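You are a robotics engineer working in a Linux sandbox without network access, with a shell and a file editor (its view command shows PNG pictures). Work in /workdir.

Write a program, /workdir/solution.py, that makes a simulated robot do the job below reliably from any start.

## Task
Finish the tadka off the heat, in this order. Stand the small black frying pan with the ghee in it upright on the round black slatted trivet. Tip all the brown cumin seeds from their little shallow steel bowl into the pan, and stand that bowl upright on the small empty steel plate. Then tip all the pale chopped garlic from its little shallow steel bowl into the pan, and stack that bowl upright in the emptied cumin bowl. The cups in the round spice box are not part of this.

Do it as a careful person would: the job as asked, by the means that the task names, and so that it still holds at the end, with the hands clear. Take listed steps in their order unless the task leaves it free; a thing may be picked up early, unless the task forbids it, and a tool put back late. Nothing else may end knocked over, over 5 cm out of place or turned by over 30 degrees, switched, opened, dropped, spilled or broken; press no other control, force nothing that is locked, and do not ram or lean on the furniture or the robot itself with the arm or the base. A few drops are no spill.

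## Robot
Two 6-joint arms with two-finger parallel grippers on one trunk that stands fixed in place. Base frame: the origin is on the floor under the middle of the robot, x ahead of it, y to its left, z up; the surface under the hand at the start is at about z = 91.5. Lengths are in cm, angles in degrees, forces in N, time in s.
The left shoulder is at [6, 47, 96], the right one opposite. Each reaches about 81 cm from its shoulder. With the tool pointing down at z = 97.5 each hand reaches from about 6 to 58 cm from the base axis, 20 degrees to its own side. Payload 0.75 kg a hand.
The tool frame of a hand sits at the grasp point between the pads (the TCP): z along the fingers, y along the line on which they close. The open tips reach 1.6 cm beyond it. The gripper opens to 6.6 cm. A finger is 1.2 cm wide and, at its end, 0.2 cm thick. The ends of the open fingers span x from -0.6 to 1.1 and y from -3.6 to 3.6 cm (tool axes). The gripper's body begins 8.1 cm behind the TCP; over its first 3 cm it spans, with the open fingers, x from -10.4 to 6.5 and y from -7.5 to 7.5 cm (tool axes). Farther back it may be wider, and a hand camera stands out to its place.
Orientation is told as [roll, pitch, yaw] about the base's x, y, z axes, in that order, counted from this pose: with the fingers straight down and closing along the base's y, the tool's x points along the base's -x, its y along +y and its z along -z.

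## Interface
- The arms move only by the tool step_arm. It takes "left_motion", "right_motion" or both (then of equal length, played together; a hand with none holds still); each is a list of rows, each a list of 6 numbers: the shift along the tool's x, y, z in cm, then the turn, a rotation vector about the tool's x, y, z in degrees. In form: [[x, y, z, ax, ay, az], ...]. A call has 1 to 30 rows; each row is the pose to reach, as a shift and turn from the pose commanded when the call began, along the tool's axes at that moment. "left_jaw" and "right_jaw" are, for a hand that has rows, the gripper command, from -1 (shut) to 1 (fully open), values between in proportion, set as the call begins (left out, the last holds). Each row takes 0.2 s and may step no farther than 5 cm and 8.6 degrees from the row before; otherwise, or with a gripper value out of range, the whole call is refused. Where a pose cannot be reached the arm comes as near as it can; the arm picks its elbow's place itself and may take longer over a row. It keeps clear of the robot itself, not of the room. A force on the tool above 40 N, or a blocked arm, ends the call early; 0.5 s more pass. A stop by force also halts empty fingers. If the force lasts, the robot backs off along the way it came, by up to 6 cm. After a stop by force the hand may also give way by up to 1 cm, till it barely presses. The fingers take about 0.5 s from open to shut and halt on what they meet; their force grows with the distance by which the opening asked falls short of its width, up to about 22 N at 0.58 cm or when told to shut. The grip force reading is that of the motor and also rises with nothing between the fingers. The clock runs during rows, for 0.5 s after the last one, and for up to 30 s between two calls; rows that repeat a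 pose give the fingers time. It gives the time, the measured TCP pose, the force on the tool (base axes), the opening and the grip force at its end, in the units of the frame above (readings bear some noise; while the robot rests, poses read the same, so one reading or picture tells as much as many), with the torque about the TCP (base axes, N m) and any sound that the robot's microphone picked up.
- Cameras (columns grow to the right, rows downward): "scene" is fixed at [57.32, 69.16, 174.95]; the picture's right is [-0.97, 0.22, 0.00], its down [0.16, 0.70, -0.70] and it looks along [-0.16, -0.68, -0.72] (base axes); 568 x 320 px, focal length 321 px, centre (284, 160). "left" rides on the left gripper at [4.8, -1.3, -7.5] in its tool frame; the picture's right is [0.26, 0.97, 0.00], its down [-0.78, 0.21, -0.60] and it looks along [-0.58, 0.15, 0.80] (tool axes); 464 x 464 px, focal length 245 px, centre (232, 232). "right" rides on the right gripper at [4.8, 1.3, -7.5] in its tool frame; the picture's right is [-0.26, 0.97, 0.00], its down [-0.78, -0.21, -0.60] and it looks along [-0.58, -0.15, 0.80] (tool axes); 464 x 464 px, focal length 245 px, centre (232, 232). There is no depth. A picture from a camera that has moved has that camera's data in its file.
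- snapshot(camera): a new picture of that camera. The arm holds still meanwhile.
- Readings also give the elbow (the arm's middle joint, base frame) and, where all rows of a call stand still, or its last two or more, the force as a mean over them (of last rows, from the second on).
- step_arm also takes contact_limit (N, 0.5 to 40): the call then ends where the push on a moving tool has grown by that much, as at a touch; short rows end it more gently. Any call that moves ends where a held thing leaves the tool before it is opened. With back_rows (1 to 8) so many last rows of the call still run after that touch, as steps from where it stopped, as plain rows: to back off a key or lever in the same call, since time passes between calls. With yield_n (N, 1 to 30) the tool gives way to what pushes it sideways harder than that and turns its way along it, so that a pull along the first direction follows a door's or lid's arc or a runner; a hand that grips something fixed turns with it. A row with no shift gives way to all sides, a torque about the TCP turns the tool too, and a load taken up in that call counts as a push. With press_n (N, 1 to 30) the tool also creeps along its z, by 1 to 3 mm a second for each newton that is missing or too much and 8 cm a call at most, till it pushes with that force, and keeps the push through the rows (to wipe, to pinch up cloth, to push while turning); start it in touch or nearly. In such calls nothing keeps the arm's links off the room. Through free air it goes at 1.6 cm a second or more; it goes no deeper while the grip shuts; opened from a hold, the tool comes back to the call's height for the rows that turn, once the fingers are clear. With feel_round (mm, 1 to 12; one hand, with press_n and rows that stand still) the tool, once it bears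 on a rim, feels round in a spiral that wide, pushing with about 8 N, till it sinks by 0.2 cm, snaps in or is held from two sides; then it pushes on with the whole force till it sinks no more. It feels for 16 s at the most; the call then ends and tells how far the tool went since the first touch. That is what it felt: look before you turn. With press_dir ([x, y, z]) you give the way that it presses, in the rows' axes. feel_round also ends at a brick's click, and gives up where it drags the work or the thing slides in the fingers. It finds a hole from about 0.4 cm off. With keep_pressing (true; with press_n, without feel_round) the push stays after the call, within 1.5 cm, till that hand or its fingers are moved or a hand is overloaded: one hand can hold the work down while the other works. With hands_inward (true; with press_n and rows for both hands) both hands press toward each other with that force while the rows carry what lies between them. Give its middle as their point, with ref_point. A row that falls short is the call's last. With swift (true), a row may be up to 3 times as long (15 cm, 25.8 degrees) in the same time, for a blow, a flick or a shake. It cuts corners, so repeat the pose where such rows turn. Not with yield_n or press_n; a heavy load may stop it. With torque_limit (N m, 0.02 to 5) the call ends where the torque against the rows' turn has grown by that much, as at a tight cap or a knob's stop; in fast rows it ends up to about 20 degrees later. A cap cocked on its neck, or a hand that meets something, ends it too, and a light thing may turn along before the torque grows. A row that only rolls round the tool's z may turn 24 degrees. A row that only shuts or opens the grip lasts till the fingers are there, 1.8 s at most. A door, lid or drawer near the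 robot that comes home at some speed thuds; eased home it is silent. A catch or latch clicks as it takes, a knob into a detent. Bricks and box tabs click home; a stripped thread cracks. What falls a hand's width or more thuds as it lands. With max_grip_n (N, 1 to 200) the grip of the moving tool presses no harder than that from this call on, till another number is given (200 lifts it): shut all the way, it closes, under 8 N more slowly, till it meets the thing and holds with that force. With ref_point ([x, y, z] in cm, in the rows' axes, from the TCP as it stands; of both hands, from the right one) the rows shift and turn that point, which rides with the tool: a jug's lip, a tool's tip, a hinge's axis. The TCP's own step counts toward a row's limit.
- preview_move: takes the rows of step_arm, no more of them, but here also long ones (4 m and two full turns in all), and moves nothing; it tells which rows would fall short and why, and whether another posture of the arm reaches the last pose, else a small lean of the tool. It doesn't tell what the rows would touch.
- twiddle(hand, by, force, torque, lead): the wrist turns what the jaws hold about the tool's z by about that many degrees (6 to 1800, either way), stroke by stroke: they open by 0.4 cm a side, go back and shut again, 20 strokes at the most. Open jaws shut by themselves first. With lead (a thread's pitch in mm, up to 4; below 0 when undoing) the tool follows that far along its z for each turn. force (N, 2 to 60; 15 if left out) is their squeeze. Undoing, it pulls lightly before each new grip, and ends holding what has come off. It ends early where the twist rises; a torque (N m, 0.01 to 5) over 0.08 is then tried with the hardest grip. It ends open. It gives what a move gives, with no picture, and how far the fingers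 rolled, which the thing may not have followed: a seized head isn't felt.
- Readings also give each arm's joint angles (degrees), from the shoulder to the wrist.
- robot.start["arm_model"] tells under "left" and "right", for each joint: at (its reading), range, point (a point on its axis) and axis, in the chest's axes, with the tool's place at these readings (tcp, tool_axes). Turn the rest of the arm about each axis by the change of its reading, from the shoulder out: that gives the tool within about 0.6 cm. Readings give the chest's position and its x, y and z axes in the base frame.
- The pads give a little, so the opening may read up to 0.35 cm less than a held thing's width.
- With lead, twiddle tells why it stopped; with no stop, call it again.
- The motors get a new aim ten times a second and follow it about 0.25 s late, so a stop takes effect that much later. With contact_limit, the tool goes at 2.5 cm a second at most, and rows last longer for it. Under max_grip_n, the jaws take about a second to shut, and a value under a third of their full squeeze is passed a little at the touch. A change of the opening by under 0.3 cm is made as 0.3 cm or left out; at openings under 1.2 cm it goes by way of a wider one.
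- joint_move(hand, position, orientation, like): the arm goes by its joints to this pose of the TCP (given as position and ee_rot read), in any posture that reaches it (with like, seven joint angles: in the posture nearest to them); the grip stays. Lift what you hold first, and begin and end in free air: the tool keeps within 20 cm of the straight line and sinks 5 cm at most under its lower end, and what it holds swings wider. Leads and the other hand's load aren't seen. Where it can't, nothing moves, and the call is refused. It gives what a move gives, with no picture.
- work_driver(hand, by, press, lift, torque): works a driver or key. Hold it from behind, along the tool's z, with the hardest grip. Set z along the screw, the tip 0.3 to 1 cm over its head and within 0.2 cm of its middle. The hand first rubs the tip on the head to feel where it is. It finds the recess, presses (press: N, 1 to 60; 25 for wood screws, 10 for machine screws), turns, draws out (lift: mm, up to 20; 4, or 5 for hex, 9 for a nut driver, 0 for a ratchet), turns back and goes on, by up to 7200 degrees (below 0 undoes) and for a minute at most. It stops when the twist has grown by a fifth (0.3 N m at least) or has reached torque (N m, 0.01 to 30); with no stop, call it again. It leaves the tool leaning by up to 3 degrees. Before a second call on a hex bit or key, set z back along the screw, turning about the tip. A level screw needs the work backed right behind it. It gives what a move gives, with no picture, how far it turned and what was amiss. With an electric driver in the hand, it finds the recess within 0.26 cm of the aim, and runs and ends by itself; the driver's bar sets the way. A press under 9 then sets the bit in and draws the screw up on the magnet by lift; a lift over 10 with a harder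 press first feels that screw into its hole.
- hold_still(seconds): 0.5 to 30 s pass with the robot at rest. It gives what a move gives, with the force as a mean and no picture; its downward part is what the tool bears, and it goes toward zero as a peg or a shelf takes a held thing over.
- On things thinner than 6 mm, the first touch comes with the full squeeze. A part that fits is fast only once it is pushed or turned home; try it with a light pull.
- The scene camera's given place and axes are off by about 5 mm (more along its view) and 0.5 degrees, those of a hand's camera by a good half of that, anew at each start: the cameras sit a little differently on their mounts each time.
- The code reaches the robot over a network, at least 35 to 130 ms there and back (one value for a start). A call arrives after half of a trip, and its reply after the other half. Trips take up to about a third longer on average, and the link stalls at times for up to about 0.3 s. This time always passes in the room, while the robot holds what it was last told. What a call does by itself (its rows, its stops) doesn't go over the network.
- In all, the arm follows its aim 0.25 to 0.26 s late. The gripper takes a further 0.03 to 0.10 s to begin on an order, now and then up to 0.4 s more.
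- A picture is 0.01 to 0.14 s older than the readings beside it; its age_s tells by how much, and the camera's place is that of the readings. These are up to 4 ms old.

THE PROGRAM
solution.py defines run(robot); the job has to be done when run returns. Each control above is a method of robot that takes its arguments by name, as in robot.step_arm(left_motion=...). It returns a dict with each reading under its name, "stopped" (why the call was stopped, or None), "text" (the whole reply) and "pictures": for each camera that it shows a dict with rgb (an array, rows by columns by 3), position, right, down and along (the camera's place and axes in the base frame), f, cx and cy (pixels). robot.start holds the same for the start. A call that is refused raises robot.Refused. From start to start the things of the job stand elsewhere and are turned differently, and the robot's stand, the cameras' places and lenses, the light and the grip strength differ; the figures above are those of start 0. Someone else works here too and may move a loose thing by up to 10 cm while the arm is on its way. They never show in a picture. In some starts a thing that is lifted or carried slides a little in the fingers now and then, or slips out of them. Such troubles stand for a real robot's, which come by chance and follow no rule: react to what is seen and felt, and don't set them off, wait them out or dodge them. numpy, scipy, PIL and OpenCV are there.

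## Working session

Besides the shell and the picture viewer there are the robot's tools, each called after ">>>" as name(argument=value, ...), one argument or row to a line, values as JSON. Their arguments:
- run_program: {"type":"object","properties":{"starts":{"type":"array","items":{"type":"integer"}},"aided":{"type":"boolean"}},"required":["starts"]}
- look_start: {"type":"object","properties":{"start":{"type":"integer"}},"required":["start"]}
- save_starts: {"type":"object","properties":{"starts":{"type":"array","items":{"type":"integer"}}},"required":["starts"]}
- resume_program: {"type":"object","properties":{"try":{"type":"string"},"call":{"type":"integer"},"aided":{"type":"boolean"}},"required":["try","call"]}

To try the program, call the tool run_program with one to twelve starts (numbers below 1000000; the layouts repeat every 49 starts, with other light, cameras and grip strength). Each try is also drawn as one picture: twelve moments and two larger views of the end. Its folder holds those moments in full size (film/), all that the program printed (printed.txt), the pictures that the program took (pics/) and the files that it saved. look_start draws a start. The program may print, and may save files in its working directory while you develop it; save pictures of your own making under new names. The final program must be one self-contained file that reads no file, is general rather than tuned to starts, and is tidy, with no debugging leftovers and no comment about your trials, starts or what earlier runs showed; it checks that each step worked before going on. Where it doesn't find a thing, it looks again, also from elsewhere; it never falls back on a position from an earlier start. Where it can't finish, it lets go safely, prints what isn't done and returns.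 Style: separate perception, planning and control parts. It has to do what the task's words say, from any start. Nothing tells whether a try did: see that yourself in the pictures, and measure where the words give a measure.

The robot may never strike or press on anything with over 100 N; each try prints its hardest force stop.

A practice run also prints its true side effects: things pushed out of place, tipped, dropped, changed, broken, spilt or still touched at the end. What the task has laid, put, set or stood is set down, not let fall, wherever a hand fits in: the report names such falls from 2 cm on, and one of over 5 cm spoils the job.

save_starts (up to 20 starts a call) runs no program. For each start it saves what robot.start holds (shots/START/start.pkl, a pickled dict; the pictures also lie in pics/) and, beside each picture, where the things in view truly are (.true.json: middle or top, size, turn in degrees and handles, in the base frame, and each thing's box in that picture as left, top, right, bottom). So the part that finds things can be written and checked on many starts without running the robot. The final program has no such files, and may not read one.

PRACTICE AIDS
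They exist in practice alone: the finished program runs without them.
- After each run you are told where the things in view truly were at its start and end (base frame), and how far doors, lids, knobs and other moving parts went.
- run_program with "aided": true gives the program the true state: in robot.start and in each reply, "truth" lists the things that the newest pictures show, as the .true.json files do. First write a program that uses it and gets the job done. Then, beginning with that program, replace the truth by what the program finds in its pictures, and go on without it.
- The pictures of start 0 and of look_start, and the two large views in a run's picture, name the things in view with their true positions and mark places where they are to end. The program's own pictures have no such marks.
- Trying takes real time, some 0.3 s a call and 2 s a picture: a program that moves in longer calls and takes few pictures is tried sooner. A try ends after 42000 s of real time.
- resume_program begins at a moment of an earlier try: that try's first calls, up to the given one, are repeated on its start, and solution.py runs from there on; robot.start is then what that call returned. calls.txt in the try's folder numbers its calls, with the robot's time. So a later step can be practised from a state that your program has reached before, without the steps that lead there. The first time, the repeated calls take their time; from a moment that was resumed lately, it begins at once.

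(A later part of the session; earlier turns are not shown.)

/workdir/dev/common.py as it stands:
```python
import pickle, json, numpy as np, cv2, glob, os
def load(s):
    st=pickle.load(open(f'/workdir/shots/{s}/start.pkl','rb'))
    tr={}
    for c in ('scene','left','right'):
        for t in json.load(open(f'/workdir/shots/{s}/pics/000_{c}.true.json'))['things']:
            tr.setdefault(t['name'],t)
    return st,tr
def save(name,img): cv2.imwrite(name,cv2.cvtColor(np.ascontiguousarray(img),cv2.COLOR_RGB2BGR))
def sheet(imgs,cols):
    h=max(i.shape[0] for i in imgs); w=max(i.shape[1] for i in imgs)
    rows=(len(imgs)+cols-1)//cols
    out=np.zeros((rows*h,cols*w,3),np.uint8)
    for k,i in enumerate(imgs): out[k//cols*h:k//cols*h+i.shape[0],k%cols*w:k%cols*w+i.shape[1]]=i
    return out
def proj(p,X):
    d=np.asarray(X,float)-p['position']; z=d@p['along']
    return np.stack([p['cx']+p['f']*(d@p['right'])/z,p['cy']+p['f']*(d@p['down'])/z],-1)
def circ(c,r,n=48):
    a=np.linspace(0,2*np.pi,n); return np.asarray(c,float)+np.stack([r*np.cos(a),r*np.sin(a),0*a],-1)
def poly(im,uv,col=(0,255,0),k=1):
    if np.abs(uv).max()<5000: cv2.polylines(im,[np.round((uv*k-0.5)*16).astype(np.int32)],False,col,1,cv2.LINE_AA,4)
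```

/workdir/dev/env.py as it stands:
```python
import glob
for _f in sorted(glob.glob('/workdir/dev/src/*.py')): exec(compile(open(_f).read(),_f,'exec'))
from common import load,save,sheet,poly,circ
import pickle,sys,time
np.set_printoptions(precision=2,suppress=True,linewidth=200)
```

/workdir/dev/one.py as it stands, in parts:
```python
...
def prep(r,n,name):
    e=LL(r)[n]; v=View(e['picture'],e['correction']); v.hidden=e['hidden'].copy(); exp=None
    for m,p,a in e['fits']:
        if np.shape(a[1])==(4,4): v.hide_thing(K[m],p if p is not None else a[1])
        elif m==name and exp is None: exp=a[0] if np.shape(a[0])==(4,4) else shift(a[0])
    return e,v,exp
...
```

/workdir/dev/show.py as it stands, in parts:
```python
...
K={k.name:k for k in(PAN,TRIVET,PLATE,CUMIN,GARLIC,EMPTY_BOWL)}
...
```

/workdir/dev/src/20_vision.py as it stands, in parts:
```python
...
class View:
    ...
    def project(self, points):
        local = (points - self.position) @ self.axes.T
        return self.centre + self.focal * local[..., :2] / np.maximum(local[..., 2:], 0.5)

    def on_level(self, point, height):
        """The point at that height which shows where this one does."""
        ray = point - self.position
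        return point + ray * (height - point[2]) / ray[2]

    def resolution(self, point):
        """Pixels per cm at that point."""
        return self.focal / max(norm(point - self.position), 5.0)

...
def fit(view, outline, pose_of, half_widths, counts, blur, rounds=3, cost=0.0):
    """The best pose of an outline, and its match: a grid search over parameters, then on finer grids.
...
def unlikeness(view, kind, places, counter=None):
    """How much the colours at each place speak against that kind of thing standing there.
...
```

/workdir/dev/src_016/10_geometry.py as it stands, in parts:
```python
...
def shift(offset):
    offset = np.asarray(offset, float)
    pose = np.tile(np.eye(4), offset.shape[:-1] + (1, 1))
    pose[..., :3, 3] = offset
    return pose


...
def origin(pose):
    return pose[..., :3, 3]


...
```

```bash
cd /workdir; ls runs | tail -20; cat runs/017_start1/dev.txt | cut -c1-170 | tail -150; cat dev/show.py dev/one.py
```

```text
010_start4
010_start7
011_start0
012_start1
012_start16
012_start19
012_start4
013_start19
014_start19
015_start4
016_start1
016_start19
016_start23
016_start26
016_start34
016_start4
017_start1
017_start23
017_start26
017_start34
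   sight #20 pan [63.7 12.2 96. ]@112 moved 0.3 vis 75 true [63.57 13.25 96.4 ] yaw 110.0 tilt 0
   hand_error [-3.3 -3.  -1. ] disagree 0.01
   = [63.3 12.3 95.9]@112 skew [-4.9  3.2 -3.2] h -0.78 bias [-0.79  0.99]
  shut gap 1.72
  match 1.26  grip #21 [-0.15 -0.03 -1.87] [ -5.  -12.1   0. ] gap 1.72 at [63.53 12.22 98.03] tilt 13 true [ 63.59  13.23 100.3 ] yaw 112.0 tilt 0
  match 1.39  grip #22 [-0.17 -0.3  -3.35] [ -6.8 -18.2   0.1] gap 1.72 at [43.08 13.94 98.87] tilt 6 true [ 43.79  15.43 101.  ] yaw 112.0 tilt 5
  sight #22 trivet [28.9 15.3 93.5]@0 moved 2.1 vis 25 true [31.4 15.6 93.3] yaw -122.0 tilt 0
  match 1.40  grip #23 [-0.13 -0.31 -3.19] [ -7.3 -17.9  -0. ] gap 1.72 at [ 40.61  14.22 100.59] tilt 1 true [ 41.59  15.93 102.2 ] yaw 112.0 tilt 10
  sight #23 trivet [27.9 14.6 92.6]@0 moved 1.2 vis 27 true [31.4 15.6 93.3] yaw -122.0 tilt 0
  match 1.39  grip #24 [-0.15 -0.32 -3.26] [ -7.3 -18.1  -0. ] gap 1.72 at [ 39.89  13.83 100.34] tilt 0 true [ 40.79  15.43 101.3 ] yaw 112.0 tilt 10
  sight #24 trivet [28.2 14.6 93.4]@0 moved 0.3 vis 27 true [31.4 15.6 93.3] yaw -122.0 tilt 0
  134 aim_at trivet
   match 1.41   grip #25 [-0.17 -0.31 -3.29] [ -7.1 -18.2   0. ] gap 1.72 at [ 28.16  14.6  100.35] tilt 1 true [ 28.87  15.95 101.3 ] yaw 110.0 tilt 10
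   = [28.9 15.2 93.3]@0
  134 set_down [28.9 15.2 96.6]@107
   lowered to [-0.19  0.28 -0.07]
   release true [29.78 16.89 97.9 ] yaw 111.0 tilt 10
   ends p [29.41 16.27 96.5 ] yaw 115.0 tilt 0 c [ 43.4 -31.6  93.7] yaw -60.0 tilt 0 g [40.5 35.6 93.7] yaw -20.0 tilt 0
  sight #26 pan [29.3 15.8 96. ]@112 moved 0.6 vis 94 true [29.41 16.27 96.5 ] yaw 115.0 tilt 0
  sight #26 trivet [31.1 15.1 93. ]@0 moved 2.1 vis 56 true [31.4 15.6 93.3] yaw -122.0 tilt 0
 147 tip cumin bowl
  156 plan_relay cumin bowl  
   [40.71  0.   93.7 ] (right,1) (left,-1)
  156 take (right,1) cumin bowl
   156 inspect right cumin bowl  (14.0,9.0,4.2)
    sight #28 cumin bowl [ 43.5 -31.5  93.7]@0 moved 1.6 vis 100 true [ 43.4 -31.6  93.7] yaw -60.0 tilt 0
    sight #29 cumin bowl [ 43.4 -31.5  93.5]@0 moved 0.1 vis 100 true [ 43.4 -31.6  93.7] yaw -60.0 tilt 0
    sight #30 cumin bowl [ 43.3 -31.7  93.8]@0 moved 0.2 vis 85 true [ 43.4 -31.6  93.7] yaw -60.0 tilt 0
    hand_error [ 1.2 -1.3 -1.5] disagree 0.04
    = [ 43.2 -31.7  93.7]@0 skew [ 1.2 -1.3 -1.5] h -0.22 bias [-1.06  0.55]
   shut gap 0.5
   match 1.41   grip #31 [ 0.02  0.34 -0.11] [-0. -0. -0.] gap 0.48 at [ 43.15 -31.45  96.05] tilt 1 true [ 43.3 -31.4  95.9] yaw -58.0 tilt 4
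  match 1.38  grip #32 [ 0.06  0.38 -0.04] [ 0. -0. -0.] gap 0.48 at [40.76  0.06 96.94] tilt 0 true [41.  -0.3 96.7] yaw -27.0 tilt 3
  182 set_down [40.7  0.  93.7]@91
   lowered to [ 0.06 -0.06  0.22]
   release true [41.  -0.3 93.9] yaw -25.0 tilt 5
   ends p [29.41 16.27 96.5 ] yaw 115.0 tilt 0 c [41.  -0.2 93.7] yaw -25.0 tilt 0 g [40.5 35.6 93.7] yaw -20.0 tilt 0
  194 take (left,-1) cumin bowl
   194 inspect left cumin bowl  (14.0,9.0,4.2)
    sight #33 cumin bowl [39.8  1.  92.2]@91 moved 1.5 vis 100 true [41.  -0.2 93.7] yaw -25.0 tilt 0
    sight #34 cumin bowl [40.   0.7 93.4]@91 moved 0.4 vis 94 true [41.  -0.2 93.7] yaw -25.0 tilt 0
    sight #35 cumin bowl [40.   0.  93.8]@91 moved 0.7 vis 85 true [41.  -0.2 93.7] yaw -25.0 tilt 0
    hand_error [3.9 2.9 2.3] disagree 0.11
    = [40.1 -0.4 93.7]@91 skew [-0.8  6.1 -1.1] h -2.22 bias [-1.06  0.55]
   shut gap 0.48
   match 1.31   grip #36 [-0.12 -0.46  0.48] [ 0.  0. -0.] gap 0.48 at [39.86  0.04 95.51] tilt 1 true [40.3  0.  94.6] yaw -35.0 tilt 4
  match 1.24  grip #37 [ 0.28 -0.23  0.2 ] [ 0.  0. -0.] gap 0.48 at [ 35.67  23.45 103.08] tilt 1 true [ 35.6  23.9 101.7] yaw 27.0 tilt 1
  sight #37 pan [29.1 15.9 97.8]@112 moved 0.2 vis 83 true [29.41 16.27 96.5 ] yaw 115.0 tilt 0
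  match 1.21  grip #38 [ 0.1  -0.4   0.39] [ 0.  0. -0.] gap 0.48 at [ 33.82  22.16 102.03] tilt 0 true [ 33.9  22.4 101.6] yaw 26.0 tilt 1
  sight #38 pan [29.3 15.8 96.6]@112 moved 0.2 vis 71 true [29.41 16.27 96.5 ] yaw 115.0 tilt 0
  food #39 False
  match 1.19  grip #39 [ 0.36 -0.27  0.39] [ 0.  0. -0.] gap 0.4 at [ 23.28  17.69 101.05] tilt 0 true [ 22.9  18.2 100.2] yaw 25.0 tilt 4
 247 put cumin bowl
  247 plan_relay cumin bowl  
   [40.71  0.   93.7 ] (left,-1) (right,1)
  match 1.31  grip #40 [ 0.33 -0.13  0.01] [ 0.  0. -0.] gap 0.4 at [40.87 -0.1  96.4 ] tilt 0 true [41.3  0.4 97.1] yaw -28.0 tilt 7
  253 set_down [40.7  0.  93.7]@-136
   lowered to [-0.06  0.01 -0.53]
   release true [41.2  0.4 93.9] yaw -28.0 tilt 7
   ends p [29.41 16.27 96.5 ] yaw 115.0 tilt 0 c [41.2  0.3 93.7] yaw -28.0 tilt 0 g [40.5 35.6 93.7] yaw -20.0 tilt 0
  268 take (right,1) cumin bowl
   268 inspect right cumin bowl  (14.0,9.0,4.2)
    sight #41 cumin bowl [41.   0.6 93.5]@-136 moved 0.7 vis 100 true [41.2  0.3 93.7] yaw -28.0 tilt 0
    sight #42 cumin bowl [41.5  0.8 92.8]@-136 moved 0.5 vis 96 true [41.2  0.3 93.7] yaw -28.0 tilt 0
    sight #43 cumin bowl [41.   0.6 94.8]@-136 moved 0.5 vis 88 true [41.2  0.3 93.7] yaw -28.0 tilt 0
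    hand_error [-1.2 -0.4  2.8] disagree 0.34
    sight #44 cumin bowl [41.5  0.6 94.1]@-136 moved 0.5 vis 100 true [41.2  0.3 93.7] yaw -28.0 tilt 0
    sight #45 cumin bowl [41.1  0.6 93.1]@-136 moved 0.5 vis 100 true [41.2  0.3 93.7] yaw -28.0 tilt 0
    sight #46 cumin bowl [41.1  0.6 93.9]@-136 moved 0.0 vis 85 true [41.2  0.3 93.7] yaw -28.0 tilt 0
    hand_error [ 1.5 -0.   2.2] disagree 0.20
    = [41.   0.5 93.7]@-136 skew [ 2.6 -1.3  0.7] h -0.45 bias [-1.06  0.55]
   shut gap 0.42
   shut gap 0.42
   . r [38.4  0.1 96.1] err [-0.32 -0.32 -1.71] slack 5.9  None
   match 1.40   grip #47 [0.22 0.4  0.57] [-0.  0. -0.] gap 0.4 at [40.68  0.61 95.02] tilt 1 true [41.   0.3 94.4] yaw -19.0 tilt 9
  match 1.25  grip #48 [0.16 0.46 0.6 ] [0. 0. 0.] gap 0.4 at [ 40.04 -23.61  99.79] tilt 0 true [ 40.3 -23.5  99.3] yaw -24.0 tilt 10
  sight #48 plate [ 34.2 -15.6  93.2]@0 moved 0.7 vis 60 true [ 34.6  -15.6   93.05] yaw 171.0 tilt 0
  match 1.21  grip #49 [0.21 0.34 0.44] [-0. -0. -0.] gap 0.4 at [ 39.43 -21.48  98.33] tilt 0 true [ 39.6 -21.5  98.1] yaw -25.0 tilt 10
  sight #49 plate [ 34.2 -15.5  93. ]@0 moved 0.1 vis 65 true [ 34.6  -15.6   93.05] yaw 171.0 tilt 0
  316 aim_at plate
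   match 1.10   grip #50 [0.22 0.3  0.35] [-0. -0. -0.] gap 0.4 at [ 34.29 -15.48  96.69] tilt 0 true [ 34.4 -15.6  96.5] yaw -24.0 tilt 10
   = [ 34.1 -15.4  93. ]@0
  316 set_down [ 34.1 -15.4  94.1]@86
   lowered to [0.04 0.11 0.52]
   release true [ 34.3 -15.3  94.5] yaw -24.0 tilt 13
   ends p [29.41 16.27 96.5 ] yaw 115.0 tilt 0 c [ 34.2 -15.5  94.1] yaw -16.0 tilt 0 g [40.5 35.6 93.7] yaw -20.0 tilt 0
  sight #51 cumin bowl [ 34.3 -15.2  93.3]@86 moved 0.2 vis 88 true [ 34.2 -15.5  94.1] yaw -16.0 tilt 0
  sight #51 plate [ 34.  -15.5  93.2]@0 moved 0.2 vis 77 true [ 34.6  -15.6   93.05] yaw 171.0 tilt 0
 329 tip garlic bowl
  337 take (left,1) garlic bowl
   337 inspect left garlic bowl  (14.0,9.0,4.2)
    sight #53 garlic bowl [42.3 38.  93.5]@0 moved 3.1 vis 100 true [40.5 35.6 93.7] yaw -20.0 tilt 0
    sight #54 garlic bowl [42.8 36.  93.7]@0 moved 2.1 vis 100 true [40.5 35.6 93.7] yaw -20.0 tilt 0
    sight #55 garlic bowl [42.1 36.5 92.8]@0 moved 0.9 vis 85 true [40.5 35.6 93.7] yaw -20.0 tilt 0
    hand_error [  3.9 -11.3  -3.6] disagree 0.10
    = [41.1 35.6 93.7]@0 skew [ 2.8 -5.3 -4.8] h -2.47 bias [-1.8   0.62]
   >> stopped in row 6 (left hand): the force on the tool passed its limit at 50 N (the readings are from after the stop); the commanded pose is now the measured one []
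   !! the left arm was stopped: stopped in row 6 (left hand): the force on the tool passed its limit at 50 N (the readings are from after the stop); the commanded pose is
  !! the left arm was stopped: stopped in row 6 (left hand): the force on the tool passed its limit at 50 N (the readings are from after the stop); the commanded pose is 
 353 recover
 353 tip garlic bowl
  360 take (left,1) garlic bowl
   360 inspect left garlic bowl  (14.0,9.0,4.2)
    sight #57 garlic bowl [41.7 35.5 93.4]@0 moved 0.6 vis 100 true [40.4 35.6 93.7] yaw -19.0 tilt 0
    sight #58 garlic bowl [41.4 35.4 93.5]@0 moved 0.3 vis 100 true [40.4 35.6 93.7] yaw -19.0 tilt 0
    sight #59 garlic bowl [41.3 35.6 94.2]@0 moved 0.2 vis 88 true [40.4 35.6 93.7] yaw -19.0 tilt 0
    hand_error [-0.1  0.3  3.3] disagree 0.12
    = [41.4 35.7 93.7]@0 skew [ 2.6 -5.1 -1.5] h -2.44 bias [-1.8   0.62]
   >> stopped in row 6 (left hand): the force on the tool passed its limit at 46 N (the readings are from after the stop); the commanded pose is now the measured one []
   !! the left arm was stopped: stopped in row 6 (left hand): the force on the tool passed its limit at 46 N (the readings are from after the stop); the commanded pose is
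  !! the left arm was stopped: stopped in row 6 (left hand): the force on the tool passed its limit at 46 N (the readings are from after the stop); the commanded pose is 
 376 recover
 376 tip garlic bowl
  383 take (left,1) garlic bowl
   383 inspect left garlic bowl  (14.0,9.0,4.2)
    sight #61 garlic bowl [42.4 37.8 92.3]@0 moved 2.3 vis 100 true [41.6 37.4 93.7] yaw -2.0 tilt 0
    sight #62 garlic bowl [42.7 37.5 93.9]@0 moved 0.4 vis 100 true [41.6 37.4 93.7] yaw -2.0 tilt 0
    sight #63 garlic bowl [42.5 36.9 94.7]@0 moved 0.6 vis 85 true [41.4 37.4 93.8] yaw -2.0 tilt 2
    hand_error [-1.7 -3.1  0.7] disagree 0.14
    = [42.4 36.8 93.7]@0 skew [ 0.9 -8.1 -0.9] h -2.49 bias [-1.8   0.62]
   >> stopped in row 6 (left hand): the force on the tool passed its limit at 48 N (the readings are from after the stop); the commanded pose is now the measured one []
   !! the left arm was stopped: stopped in row 6 (left hand): the force on the tool passed its limit at 48 N (the readings are from after the stop); the commanded pose is
  !! the left arm was stopped: stopped in row 6 (left hand): the force on the tool passed its limit at 48 N (the readings are from after the stop); the commanded pose is 
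 400 recover
 400 tip garlic bowl
  406 take (left,-1) garlic bowl
   406 inspect left garlic bowl  (14.0,9.0,4.2)
    sight #65 garlic bowl [40.  39.  92.6]@0 moved 3.3 vis 100 true [41.3 37.  93.7] yaw 11.0 tilt 0
    sight #66 garlic bowl [40.1 37.7 94.5]@0 moved 1.4 vis 100 true [41.3 37.  93.7] yaw 11.0 tilt 0
    sight #67 garlic bowl [40.4 36.6 94.1]@0 moved 1.1 vis 94 true [41.3 37.  93.7] yaw 11.0 tilt 0
    hand_error [-3.1 10.4 -4.8] disagree 0.07
    = [40.5 35.9 93.7]@0 skew [-1.8  2.4 -5.8] h -1.73 bias [-1.8   0.62]
   >> stopped in row 2 (left hand): the force on the tool passed its limit at 57 N (the readings are from after the stop); the commanded pose is now the measured one []
   !! the left arm was stopped: stopped in row 2 (left hand): the force on the tool passed its limit at 57 N (the readings are from after the stop); the commanded pose is
  !! the left arm was stopped: stopped in row 2 (left hand): the force on the tool passed its limit at 57 N (the readings are from after the stop); the commanded pose is 
 425 recover
 425 tip garlic bowl
  434 take (left,1) garlic bowl
   434 inspect left garlic bowl  (14.0,9.0,4.2)
    sight #69 garlic bowl [43.5 38.3 94. ]@0 moved 3.8 vis 100 true [41.3 37.  93.7] yaw 10.0 tilt 0
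    sight #70 garlic bowl [43.8 36.8 92.8]@0 moved 1.6 vis 100 true [41.3 37.  93.7] yaw 10.0 tilt 0
    sight #71 garlic bowl [42.4 36.4 95. ]@0 moved 1.5 vis 79 true [41.3 37.  93.7] yaw 10.0 tilt 0
    hand_error [ 1.1 -8.7  5.8] disagree 0.14
    = [42.  36.4 93.7]@0 skew [-1.  -6.3  0.1] h -1.01 bias [-1.8   0.62]
   >> stopped in row 3 (left hand): the force on the tool passed its limit at 46 N (the readings are from after the stop); the commanded pose is now the measured one []
   !! the left arm was stopped: stopped in row 3 (left hand): the force on the tool passed its limit at 46 N (the readings are from after the stop); the commanded pose is
  !! the left arm was stopped: stopped in row 3 (left hand): the force on the tool passed its limit at 46 N (the readings are from after the stop); the commanded pose is 
 454 recover
 left mount [0.54 0.03 0.07]
 right mount [ 0.23 -0.25 -0.56]
# show.py RUN 'list of view numbers' cols scale [plain] -> a.png
from env import *
K={k.name:k for k in(PAN,TRIVET,PLATE,CUMIN,GARLIC,EMPTY_BOWL)}
def draw(L,n,plain=False):
    e=L[n]; v=View(e['picture'],e['correction']); im=np.ascontiguousarray(e['picture']['rgb']).copy()
    if not plain:
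        for name,p,a in e['fits']:
            if p is None: continue
            o=K[name].outline
            if name=='pan': o=np.concatenate([o,HANDLE])
            for q in v.project(apply(p,o.mean(1))):
                if np.abs(q).max()<3000: cv2.circle(im,tuple(np.round(q).astype(int)),1,(0,255,0),-1)
    cv2.putText(im,'#%d %.0fs'%(n,e['t']),(4,20),0,.7,(255,0,0),2)
    return im
if __name__=='__main__':
    L=pickle.load(open(glob.glob('/workdir/runs/%s*/log.pkl'%sys.argv[1])[0],'rb'))
    s=float(sys.argv[4]); ims=[cv2.resize(draw(L,n,len(sys.argv)>5),None,fx=s,fy=s,interpolation=cv2.INTER_AREA if s<1 else cv2.INTER_CUBIC) for n in eval(sys.argv[2]) if n<len(L)]
    save('a.png',sheet(ims,int(sys.argv[3])))
from show import *
def LL(r): return pickle.load(open(glob.glob('/workdir/runs/%s/log.pkl'%r)[0],'rb'))
def prep(r,n,name):
    e=LL(r)[n]; v=View(e['picture'],e['correction']); v.hidden=e['hidden'].copy(); exp=None
    for m,p,a in e['fits']:
        if np.shape(a[1])==(4,4): v.hide_thing(K[m],p if p is not None else a[1])
        elif m==name and exp is None: exp=a[0] if np.shape(a[0])==(4,4) else shift(a[0])
    return e,v,exp
def pic(e,v,name,q):
    im=draw([dict(e,fits=[(name,q,0)])],0); im[v.hidden>0]=im[v.hidden>0]*np.array([1,.6,.6]); return im
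```

```bash
cd /workdir/dev; python show.py 017_start1 '[53,54,55,59,63,67,71,52]' 4 0.9; ls ../runs/017_start1 ../runs/017_start1/film; grep -n . ../runs/017_start1/calls.txt | sed -n '1,3p' | cut -c1-250; grep -n "stop" ../runs/017_start1/calls.txt | cut -c1-300 | head
```

```text
../runs/017_start1:
calls.txt
dev.txt
film
film.png
log.pkl
pics
printed.txt
solution.py

../runs/017_start1/film:
00_0s.png
01_24s.png
02_65s.png
03_86s.png
04_108s.png
05_135s.png
06_184s.png
07_232s.png
08_290s.png
09_355s.png
10_434s.png
11_461s.png
1:1 0.2 s snapshot
2:2 4.8 s step_arm
3:3 8.8 s step_arm
```

View /workdir/dev/a.png

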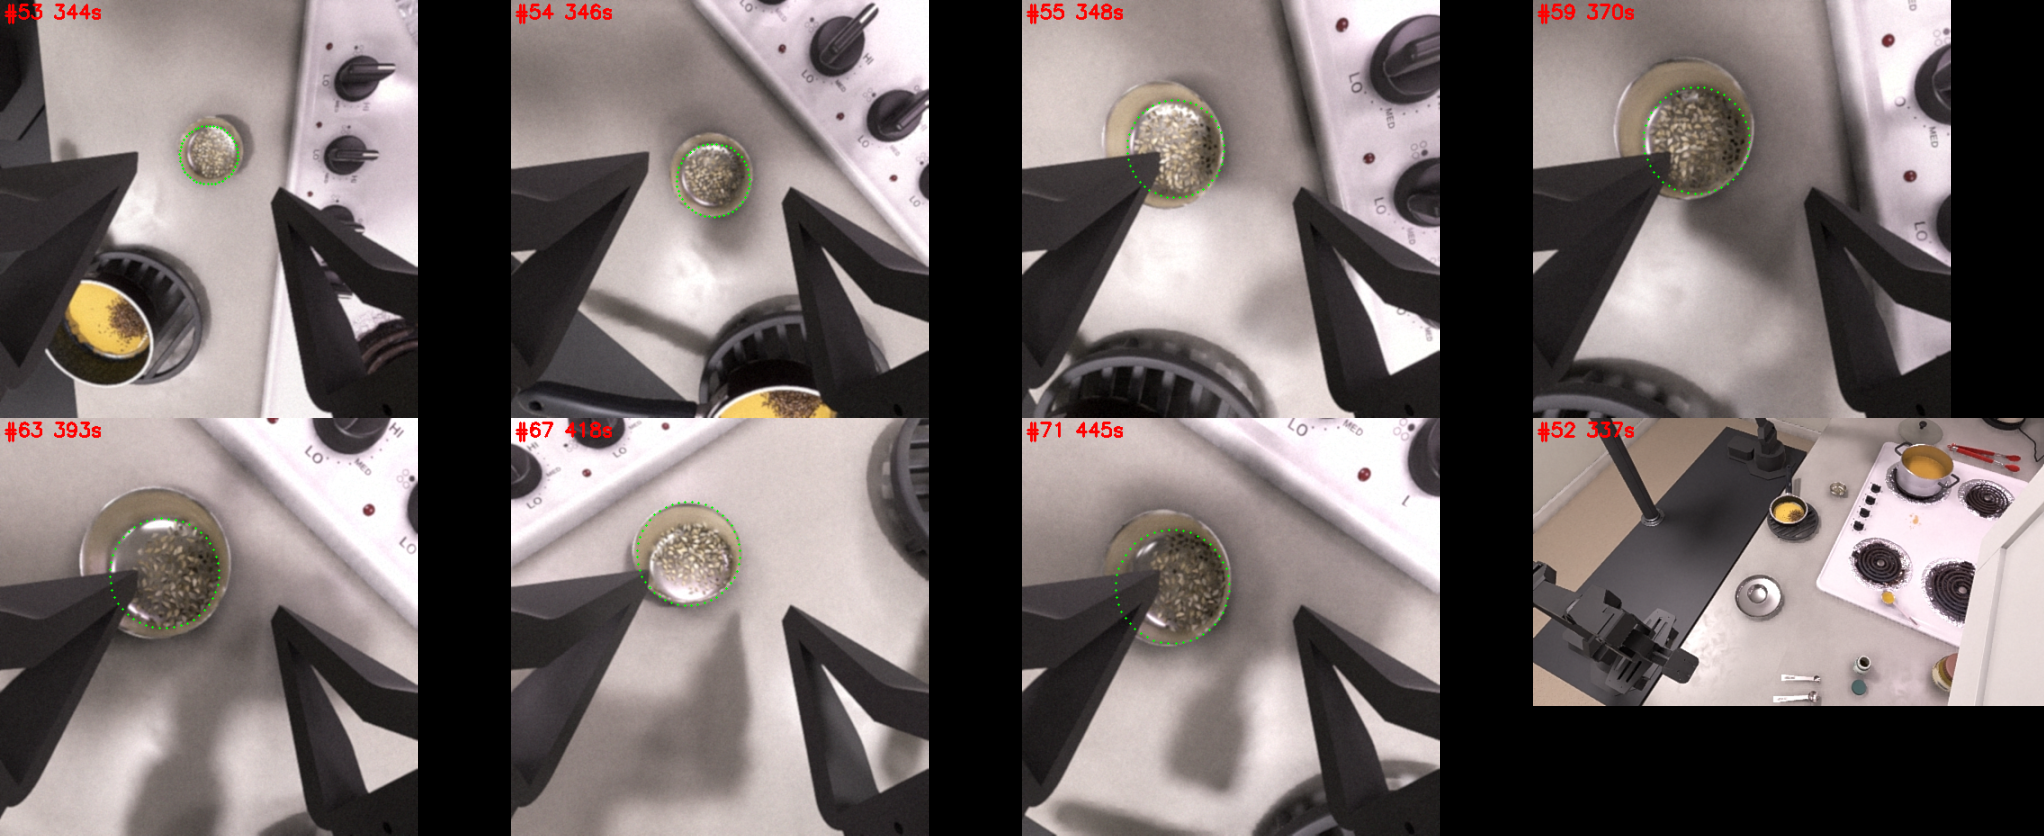

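```bash
cd /workdir/dev; cat env.py; cat > t1.py <<'E'
from one import *
ims=[]
for n in (53,54,55,59,63,71,33,34,35):
    name='garlic bowl' if n>50 else 'cumin bowl'
    e,v,exp=prep('017_start1',n,name); k=K[name]; mid=origin(exp)
    out=[]
    for dz in np.arange(-2,6.1,1.0):
        p0=v.on_level(origin([p for m,p,a in e['fits'] if m==name][-1]),mid[2]+dz)
        p,m=fit(v,k.outline,lambda q:shift(p0+q),[1.2,1.2,.5],[17,17,5],0.08*v.resolution(mid))
        out.append((m,origin(p)[2]-mid[2],unlikeness(v,k,origin(p)[None])[0],p))
    print(n,' '.join('%.1f:%.2f/%.2f'%(o[1],o[0],o[2]) for o in out))
    c=v.project(p0).astype(int); r=int(v.resolution(p0)*4.5)
    im=np.pad(e['picture']['rgb'],((200,200),(200,200),(0,0)))[c[1]+200-r:c[1]+200+r,c[0]+200-r:c[0]+200+r]
    ims.append(cv2.resize(im,(400,400),interpolation=cv2.INTER_CUBIC))
save('a.png',sheet(ims,5))
E
python t1.py
```

```text
import glob
for _f in sorted(glob.glob('/workdir/dev/src/*.py')): exec(compile(open(_f).read(),_f,'exec'))
from common import load,save,sheet,poly,circ
import pickle,sys,time
np.set_printoptions(precision=2,suppress=True,linewidth=200)
53 -1.1:0.97/0.00 -0.2:1.04/0.00 -0.2:1.04/0.00 1.9:1.26/0.00 2.2:1.30/0.00 2.2:1.30/0.00 3.1:0.90/0.00 4.8:0.84/0.00 5.1:0.82/0.00
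54 -2.7:0.90/0.00 -0.6:0.94/0.00 0.0:0.95/0.00 1.9:1.27/0.00 2.2:1.33/0.00 2.2:1.33/0.00 3.1:0.78/0.00 4.1:0.55/0.00 5.6:0.44/0.00
55 -1.1:0.92/0.00 -0.9:0.96/0.00 -0.9:0.96/0.00 1.4:1.05/0.00 2.1:1.17/0.00 2.1:1.17/0.00 3.1:0.63/0.00 4.1:0.43/0.00 5.9:0.30/0.00
59 -2.0:0.56/0.00 -0.3:0.72/0.00 0.5:0.95/0.00 0.5:0.95/0.00 1.1:0.82/0.00 3.3:1.27/0.00 3.3:1.27/0.00 4.1:0.57/0.00 5.1:0.40/0.00
63 -1.2:0.52/0.00 -0.4:0.65/0.00 0.3:0.68/0.00 1.6:0.86/0.00 1.8:0.86/0.00 3.8:0.96/0.00 4.2:1.28/0.00 4.2:1.29/0.00 5.2:0.58/0.00
71 -2.0:0.62/0.00 -0.4:0.74/0.00 0.4:0.80/0.00 1.4:0.87/0.00 2.8:1.11/0.00 2.8:1.11/0.00 3.1:1.01/0.00 4.1:0.68/0.00 5.1:0.45/0.00
33 -1.5:1.45/0.00 -1.5:1.45/0.00 -0.9:1.34/0.00 1.2:0.96/0.00 1.2:0.96/0.00 2.1:0.86/0.00 3.1:0.73/0.00 4.1:0.59/0.00 5.3:0.51/0.00
34 -1.1:1.14/0.00 -0.3:1.37/0.00 -0.3:1.37/0.00 0.1:1.27/0.00 2.3:0.92/0.00 2.3:0.92/0.00 3.1:0.74/0.00 4.1:0.65/0.00 5.1:0.51/0.00
35 -2.8:0.90/0.00 -0.1:1.23/0.00 0.1:1.25/0.00 0.1:1.24/0.00 2.1:0.77/0.00 2.1:0.77/0.00 3.8:0.51/0.00 4.2:0.45/0.00 6.7:0.38/0.60
```

View /workdir/dev/a.png

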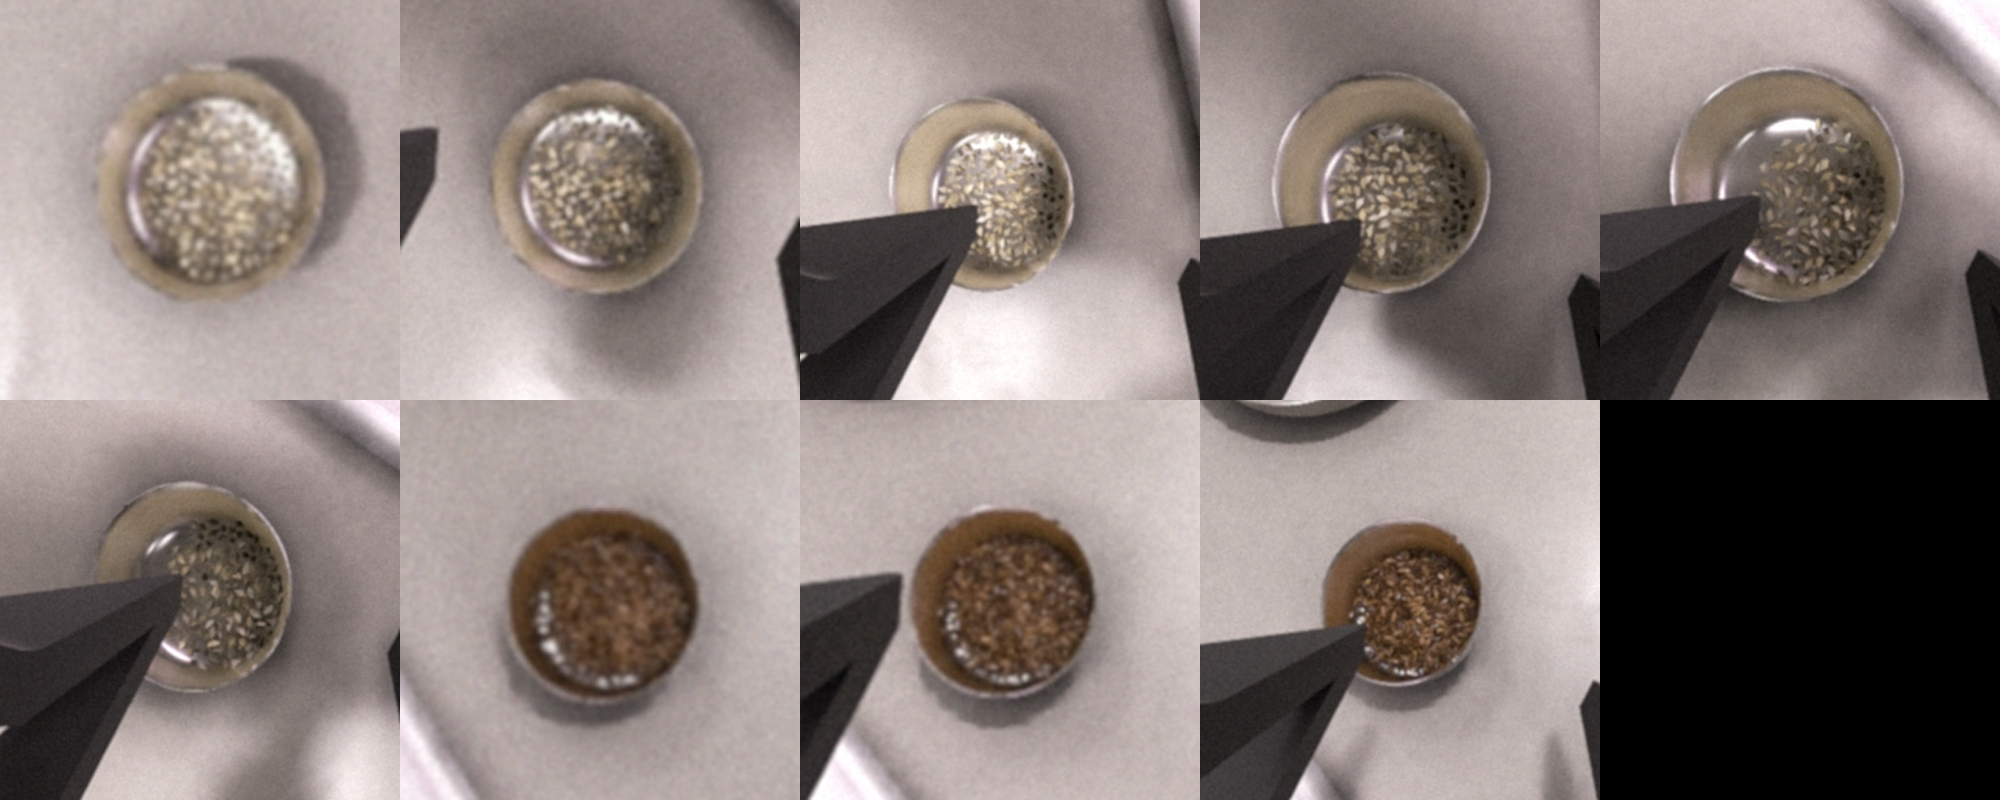

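```bash
cd /workdir/runs; for r in 011* 012* 016* 017*; do echo $r; grep -E "grip #.* gap 1\.[0-9]+" $r/dev.txt | head -4 | sed -E 's/ +/ /g' | cut -c1-150; done; cd ../dev; python show.py 017_start1 '[20,21,22,23,25,26]' 3 1.0
```

```text
011_start0
 grip #14 [ 0.02 -0. -1.48] [ -1.9 -11.6 0.5] gap 1.81 at [68.04 12.95 98.73] tilt 12 true [68.31 12.82 99.8 ] yaw 126.0 tilt 11
 grip #15 [ 0.02 -0.03 -1.52] [ -1.9 -11.6 0.4] gap 1.81 at [39.8 5.75 99.52] tilt 11 true [ 39.72 5.52 101. ] yaw 123.0 tilt 9
012_start1
 match 1.59 grip #9 [ 0.16 -0.22 -0.28] [ 2.1 -0.7 0.2] gap 1.8 at [ 62.8 11.76 100.75] tilt 3 true [ 62.48 12.58 100.4 ] yaw 95.0 tilt 0
 match 1.62 grip #10 [ 0.18 -0.22 -1.13] [ 1.8 -6. 0.1] gap 1.8 at [30.48 15.44 99.6 ] tilt 5 true [30.74 15.73 99.7 ] yaw 99.0 tilt 6
012_start16
 match 1.55 grip #13 [-0.07 0.08 -0.17] [ 1.1 0.5 -0.1] gap 1.87 at [ 62.71 17.34 100.47] tilt 1 true [ 62.78 17.78 100.5 ] yaw 95.0 tilt 0
 match 1.54 grip #14 [-0.11 0.07 -0.34] [ 1.3 -0.2 -0.1] gap 1.86 at [ 29.57 11.55 100.43] tilt 1 true [ 29.86 11.57 100.2 ] yaw 94.0 tilt 3
012_start19
 match 1.62 grip #15 [-0.1 -0.1 -0.23] [-2.2 -6.9 -0.1] gap 1.65 at [74.31 18.89 99.15] tilt 8 true [ 74.09 18.73 100.2 ] yaw 140.0 tilt 8
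 match 1.61 grip #16 [ 0.05 -0.09 -0.29] [-1.6 -7.7 -0. ] gap 1.65 at [ 48.71 7.63 100.64] tilt 1 true [ 48.48 7.58 100.5 ] yaw 75.0 tilt 5
012_start4
 match 0.93 grip #12 [-0.41 -0.17 -2.61] [ -2.1 -15.4 0. ] gap 1.56 at [69.12 12.96 96.18] tilt 16 true [68.53 13.3 99.5 ] yaw 121.0 tilt 6
 match 0.90 grip #13 [-0.37 -0.2 -3.08] [ -2.9 -17.7 -0. ] gap 1.56 at [42.51 16.22 99.84] tilt 3 true [ 41.22 17.08 101.4 ] yaw 119.0 tilt 10
016_start1
 match 1.38 grip #12 [ 0.05 -0.04 -0.22] [ 0.8 -2. 0. ] gap 1.8 at [61.8 11.67 99.75] tilt 2 true [62.24 12.53 99.7 ] yaw 99.0 tilt 1
 match 1.58 grip #13 [ 0.11 -0.08 -2.25] [ 1.2 -14.6 0. ] gap 1.8 at [30.52 15.6 98.51] tilt 13 true [31.28 16. 99.8 ] yaw 102.0 tilt 13
016_start19
 match 1.36 grip #12 [ 0.12 -0.03 -0.81] [-2.5 -2.9 0. ] gap 1.92 at [73.52 18.8 99.32] tilt 4 true [73.58 18.78 99.6 ] yaw 136.0 tilt 1
 match 1.21 grip #13 [ 0.2 0.02 -1.06] [-2.5 -4.8 0. ] gap 1.92 at [ 48.5 7.64 100.26] tilt 2 true [ 48.59 7.55 100.4 ] yaw 76.0 tilt 6
 match 1.68 grip #21 [-0.09 -0.2 -1.47] [ -1.2 -12.4 0.1] gap 1.81 at [73.81 18.9 98.67] tilt 13 true [73.55 18.56 99.9 ] yaw 132.0 tilt 12
 match 1.54 grip #22 [ 0.05 -0.22 -1.45] [ -1.7 -11.4 0.1] gap 1.81 at [ 49.42 8.17 100.54] tilt 1 true [ 48.79 8.05 100. ] yaw 76.0 tilt 4
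016_start23
 match 1.74 grip #10 [ 0.05 0.16 -1.11] [ 1. -10.1 -0. ] gap 1.76 at [62.67 17.7 99.46] tilt 10 true [ 62.58 17.68 100.1 ] yaw 95.0 tilt 8
 match 1.62 grip #11 [ 0.1 0.14 -1.18] [ 1.5 -10.5 0. ] gap 1.76 at [ 34.79 11. 100.32] tilt 0 true [34.61 11. 99.9 ] yaw 97.0 tilt 2
016_start26
 match 1.75 grip #16 [-0.15 -0.08 -0.96] [ 0.8 -10.2 0. ] gap 1.7 at [68.23 12.49 99.39] tilt 11 true [ 68.11 13.05 100.4 ] yaw 125.0 tilt 9
 match 1.64 grip #17 [-0.13 -0.05 -1.07] [ 1. -10.2 0.1] gap 1.7 at [ 38.99 13.88 100.28] tilt 1 true [ 39.09 14.56 100.1 ] yaw 128.0 tilt 1
016_start34
 match 1.70 grip #9 [ 0.17 -0.19 -0.34] [ 1.2 -2.5 -0. ] gap 1.79 at [ 63.78 12.46 100.12] tilt 3 true [ 62.93 12.71 100.4 ] yaw 98.0 tilt 4
 match 1.56 grip #10 [ 0.33 -0.16 -1.84] [ 1.3 -13.1 -0.1] gap 1.79 at [28.98 -2.18 98.87] tilt 11 true [ 28.48 -1.46 100.3 ] yaw 60.0 tilt 11
016_start4
017_start1
 match 1.57 grip #9 [-0.13 0.03 -1.61] [ 0. -10.9 0. ] gap 1.82 at [61.89 11.93 98.83] tilt 11 true [ 62.91 12.9 100.3 ] yaw 97.0 tilt 8
 match 1.59 grip #10 [-0.1 -0.04 -2.14] [ 1. -14.1 0.1] gap 1.82 at [42.27 13.96 99.94] tilt 3 true [ 44.43 14.91 100.7 ] yaw 98.0 tilt 2
 match 1.26 grip #21 [-0.15 -0.03 -1.87] [ -5. -12.1 0. ] gap 1.72 at [63.53 12.22 98.03] tilt 13 true [ 63.59 13.23 100.3 ] yaw 112.0 tilt 0
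 match 1.39 grip #22 [-0.17 -0.3 -3.35] [ -6.8 -18.2 0.1] gap 1.72 at [43.08 13.94 98.87] tilt 6 true [ 43.79 15.43 101. ] yaw 112.0 tilt 5
017_start23
 match 1.72 grip #13 [-0.04 0.14 -0.86] [-0.3 -9.3 -0.1] gap 1.73 at [62.68 17.86 99.4 ] tilt 10 true [ 62.8 17.89 100. ] yaw 96.0 tilt 9
 match 1.63 grip #14 [-0.04 0.16 -0.92] [-0. -9.5 -0.1] gap 1.73 at [ 46.26 13.63 100.52] tilt 0 true [ 46.1 13.59 100.1 ] yaw 96.0 tilt 2
 match 1.40 grip #22 [-0.24 0.14 -1.29] [ 1. -10.8 0. ] gap 1.78 at [62.57 17.65 98.94] tilt 11 true [62.6 17.49 99.8 ] yaw 96.0 tilt 7
 match 1.64 grip #23 [-0.38 0.26 -1.33] [ -0.7 -10.4 -0.1] gap 1.78 at [ 45.88 13.69 100.64] tilt 3 true [ 45.68 13.68 100.4 ] yaw 95.0 tilt 4
017_start26
 match 1.69 grip #13 [-0.1 0. -0.59] [ 0. -8.5 -0. ] gap 1.66 at [68.02 12.16 99.09] tilt 8 true [ 68.61 13.22 100.5 ] yaw 126.0 tilt 7
 match 1.60 grip #14 [-0.05 0.02 -0.6 ] [ 0.2 -8.6 0. ] gap 1.66 at [ 51.23 13.27 100.1 ] tilt 0 true [ 52.11 14.55 100.4 ] yaw 125.0 tilt 1
 match 1.75 grip #22 [-0.15 -0.02 -0.62] [ 0. -9.2 0. ] gap 1.66 at [68.89 13.08 99.05] tilt 9 true [ 68.91 13.72 100.7 ] yaw 126.0 tilt 7
 match 1.65 grip #23 [-0.2 -0.1 -0.59] [ 0. -8.9 0. ] gap 1.66 at [ 50.99 13.52 100. ] tilt 0 true [ 51.29 14.56 100.4 ] yaw 128.0 tilt 2
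017_start34
 match 1.61 grip #9 [ 0.36 -0.04 -0.73] [ 1.5 1.2 -0. ] gap 1.86 at [63.57 12.9 99.51] tilt 1 true [62.83 13.11 99.5 ] yaw 98.0 tilt 1
 match 1.60 grip #10 [ 0.41 -0.04 -0.75] [ 1.5 0.4 -0. ] gap 1.86 at [ 39.75 2.29 100.49] tilt 1 true [ 39.23 2.91 100.7 ] yaw 71.0 tilt 2
 match 1.63 grip #18 [-0.22 -0.08 -1.71] [ 1. -11.7 0. ] gap 1.82 at [63.79 12.32 98.73] tilt 12 true [ 62.95 12.55 100.2 ] yaw 100.0 tilt 11
 match 1.58 grip #19 [-0.1 -0.04 -1.69] [ 1.3 -12.1 0. ] gap 1.82 at [ 39.89 2.45 100.78] tilt 0 true [ 39.19 3.07 101. ] yaw 65.0 tilt 1
```

View /workdir/dev/a.png

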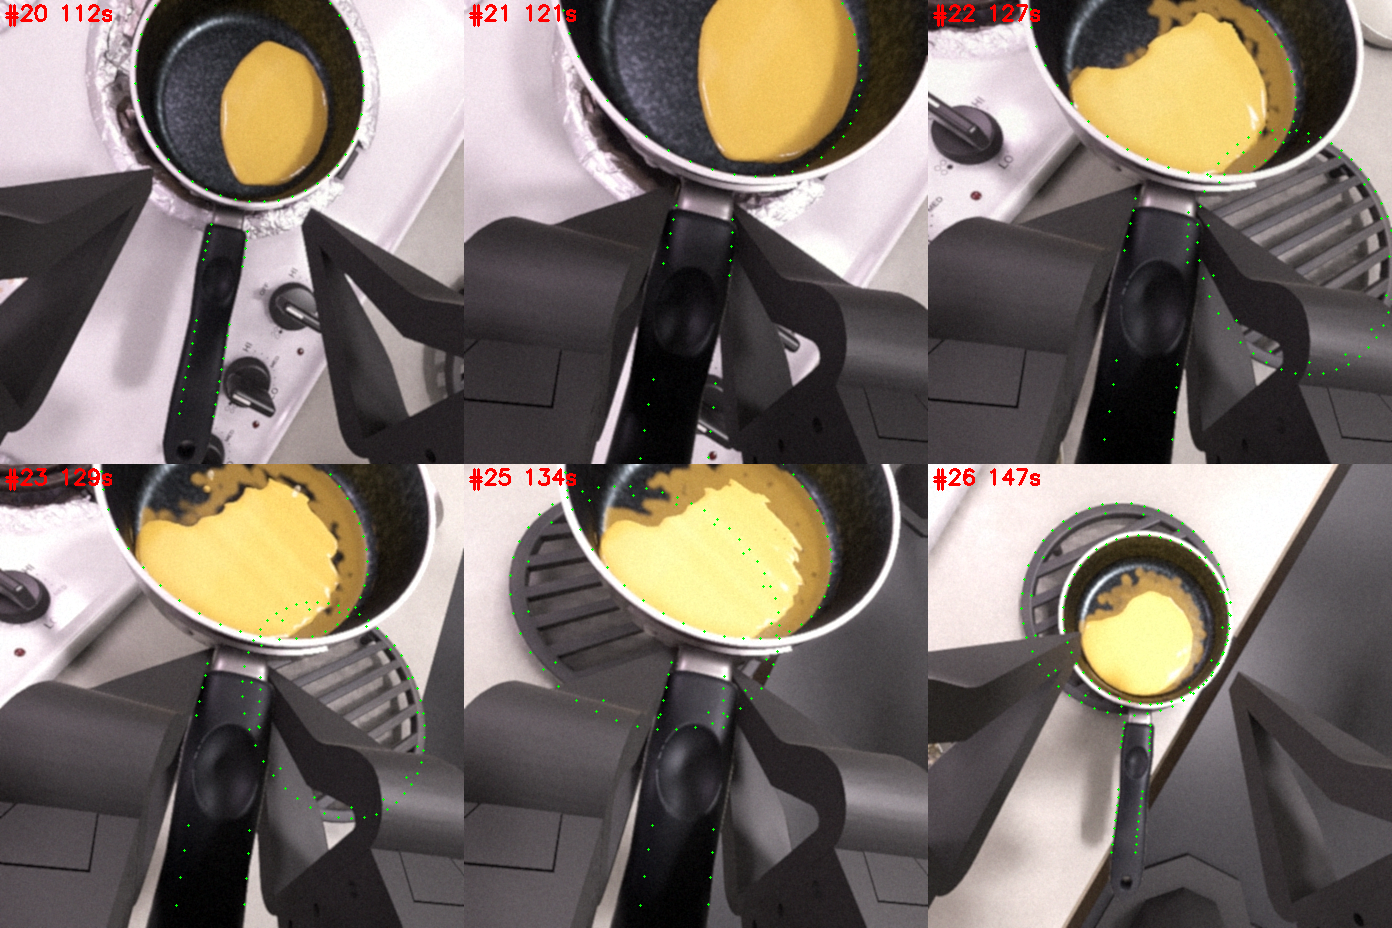

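```bash
cd /workdir/runs; for r in 017_start26 017_start34; do echo $r; awk '/put garlic/{f=1} f' $r/dev.txt | sed -E 's/ +/ /g' | cut -c1-190 | grep -v "^ *hand_error" | head -42 | grep -A12 -B8 -m3 "aim_at"; done; echo; for r in 011* 012* 016* 017*; do echo -n "$r: "; grep -B3 " ends p" $r/dev.txt | tail -3 | sed -E 's/ +/ /g; s/ends p.* tilt [0-9]+ c/c/' | tr '\n' ' ' | cut -c1-220; echo; done
```

```text
017_start26
 shut gap 0.48
 match 1.57 grip #71 [ 0.01 0.47 -0.05] [-0. -0. -0.] gap 0.44 at [29.36 0.1 95.58] tilt 1 true [29.7 0.1 95.6] yaw -127.0 tilt 2
 match 1.51 grip #72 [-0.06 0.47 -0.11] [0. 0. 0.] gap 0.44 at [ 49.47 -20.6 101.07] tilt 0 true [ 49.8 -20.8 101.1] yaw -148.0 tilt 3
 sight #72 cumin bowl [ 43.2 -12.4 94.1]@80 moved 0.7 vis 100 true [ 44.1 -12.6 94.1] yaw -19.0 tilt 0
 sight #72 plate [ 43.4 -12.6 93.4]@0 moved 0.4 vis 67 true [ 44.3 -12.8 93.05] yaw 114.0 tilt 0
 match 1.39 grip #73 [-0.03 0.44 -0.06] [-0. 0. 0.] gap 0.44 at [ 47.78 -18.91 99.4 ] tilt 1 true [ 48.1 -19.1 99.8] yaw -148.0 tilt 3
 sight #73 cumin bowl [ 43.4 -12.4 93.8]@80 moved 0.2 vis 100 true [ 44.1 -12.6 94.1] yaw -19.0 tilt 0
 sight #73 plate [ 43.5 -12.5 92.9]@0 moved 0.1 vis 60 true [ 44.3 -12.8 93.05] yaw 114.0 tilt 0
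 521 aim_at plate
 match 1.39 grip #74 [-0.05 0.46 -0.13] [-0. -0. 0.] gap 0.44 at [ 43.34 -12.63 98.47] tilt 1 true [ 43.6 -12.8 98.8] yaw -147.0 tilt 3
 = [ 43.8 -12.4 93. ]@0
 521 set_down [ 43.8 -12.4 95.8]@80
 lowered to [ 0.1 0.05 -0.02]
 release true [ 44.2 -12.6 95.9] yaw -148.0 tilt 3
 ends p [39.87 14.51 96.5 ] yaw 130.0 tilt 0 c [ 43.3 -12.5 94.1] yaw -16.0 tilt 0 g [ 43.4 -12.4 95.8] yaw -150.0 tilt 18
 sight #75 garlic bowl [ 42.8 -12.4 96.1]@80 moved 1.1 vis 100 true [ 43.4 -12.4 95.8] yaw -150.0 tilt 18
 sight #75 plate [ 43.7 -12.4 93. ]@0 moved 0.1 vis 85 true [ 44.3 -12.8 93.05] yaw 114.0 tilt 0
 !! the garlic bowl does not stand on the middle of the cumin bowl
 534 recover
 534 put garlic bowl
 542 take (right,1) garlic bowl
017_start34

011_start0: 
012_start1: 
012_start16: 
012_start19: 
012_start4: 
016_start1:  lowered to [-0.08 0.13 0.46]  release true [41.1 -1. 93.8] yaw -54.0 tilt 4  c [41.1 -0.7 93.7] yaw -48.0 tilt 0 g [40.5 35.6 93.7] yaw -20.0 tilt 0 

016_start19:  lowered to [ 0.04 -0.08 -0.25]  release true [ 47.9 -11.1 95.8] yaw -144.0 tilt 3  c [ 47.9 -11.2 94.1] yaw -114.0 tilt 0 g [ 47.9 -11.1 95.8] yaw -145.0 tilt 6 

016_start23:  lowered to [-0.26 0.26 0.45]  release true [ 27.5 -13.6 96.5] yaw -9.0 tilt 4  c [ 27.5 -13.6 94.1] yaw 112.0 tilt 0 g [ 27.5 -13.6 95.8] yaw -7.0 tilt 9 

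016_start26:  lowered to [0.17 0.12 0.05]  release true [39.58 14.73 96.5 ] yaw 129.0 tilt 2  c [ 44.3 -35.6 93.7] yaw -39.0 tilt 0 g [39.6 36.2 93.7] yaw -100.0 tilt 0 

016_start34:  lowered to [0.02 0.06 0.8 ]  release true [ 29.8 -21.5 94.2] yaw 124.0 tilt 4  c [ 29.8 -21.5 94.1] yaw 125.0 tilt 0 g [30. 18.3 93.7] yaw 11.0 tilt 0 

016_start4:  lowered to [-0.28 0.07 0.18]  release true [ 42.5 -16. 95.9] yaw 60.0 tilt 6  c [ 42.6 -16.2 94.1] yaw -71.0 tilt 0 g [ 42.6 -16. 95.8] yaw 61.0 tilt 7 

017_start1:  lowered to [0.04 0.11 0.52]  release true [ 34.3 -15.3 94.5] yaw -24.0 tilt 13  c [ 34.2 -15.5 94.1] yaw -16.0 tilt 0 g [40.5 35.6 93.7] yaw -20.0 tilt 0 

017_start23:  lowered to [-0.13 0.28 0.04]  release true [ 27.7 -13.3 96. ] yaw -5.0 tilt 7  c [ 27.8 -13.3 94.1] yaw 112.0 tilt 0 g [ 27.8 -13.4 95.7] yaw -6.0 tilt 8 

017_start26:  lowered to [ 0.1 0.05 -0.02]  release true [ 44.2 -12.6 95.9] yaw -148.0 tilt 3  c [ 43.3 -12.5 94.1] yaw -16.0 tilt 0 g [ 43.4 -12.4 95.8] yaw -150.0 tilt 18 

017_start34:  lowered to [ 0.18 -0. 0.11]  release true [ 30. -21.4 95.8] yaw -24.0 tilt 4  c [ 28.7 -21.4 94.1] yaw 127.0 tilt 0 g [ 29. -21.5 95.8] yaw -33.0 tilt 28 
```

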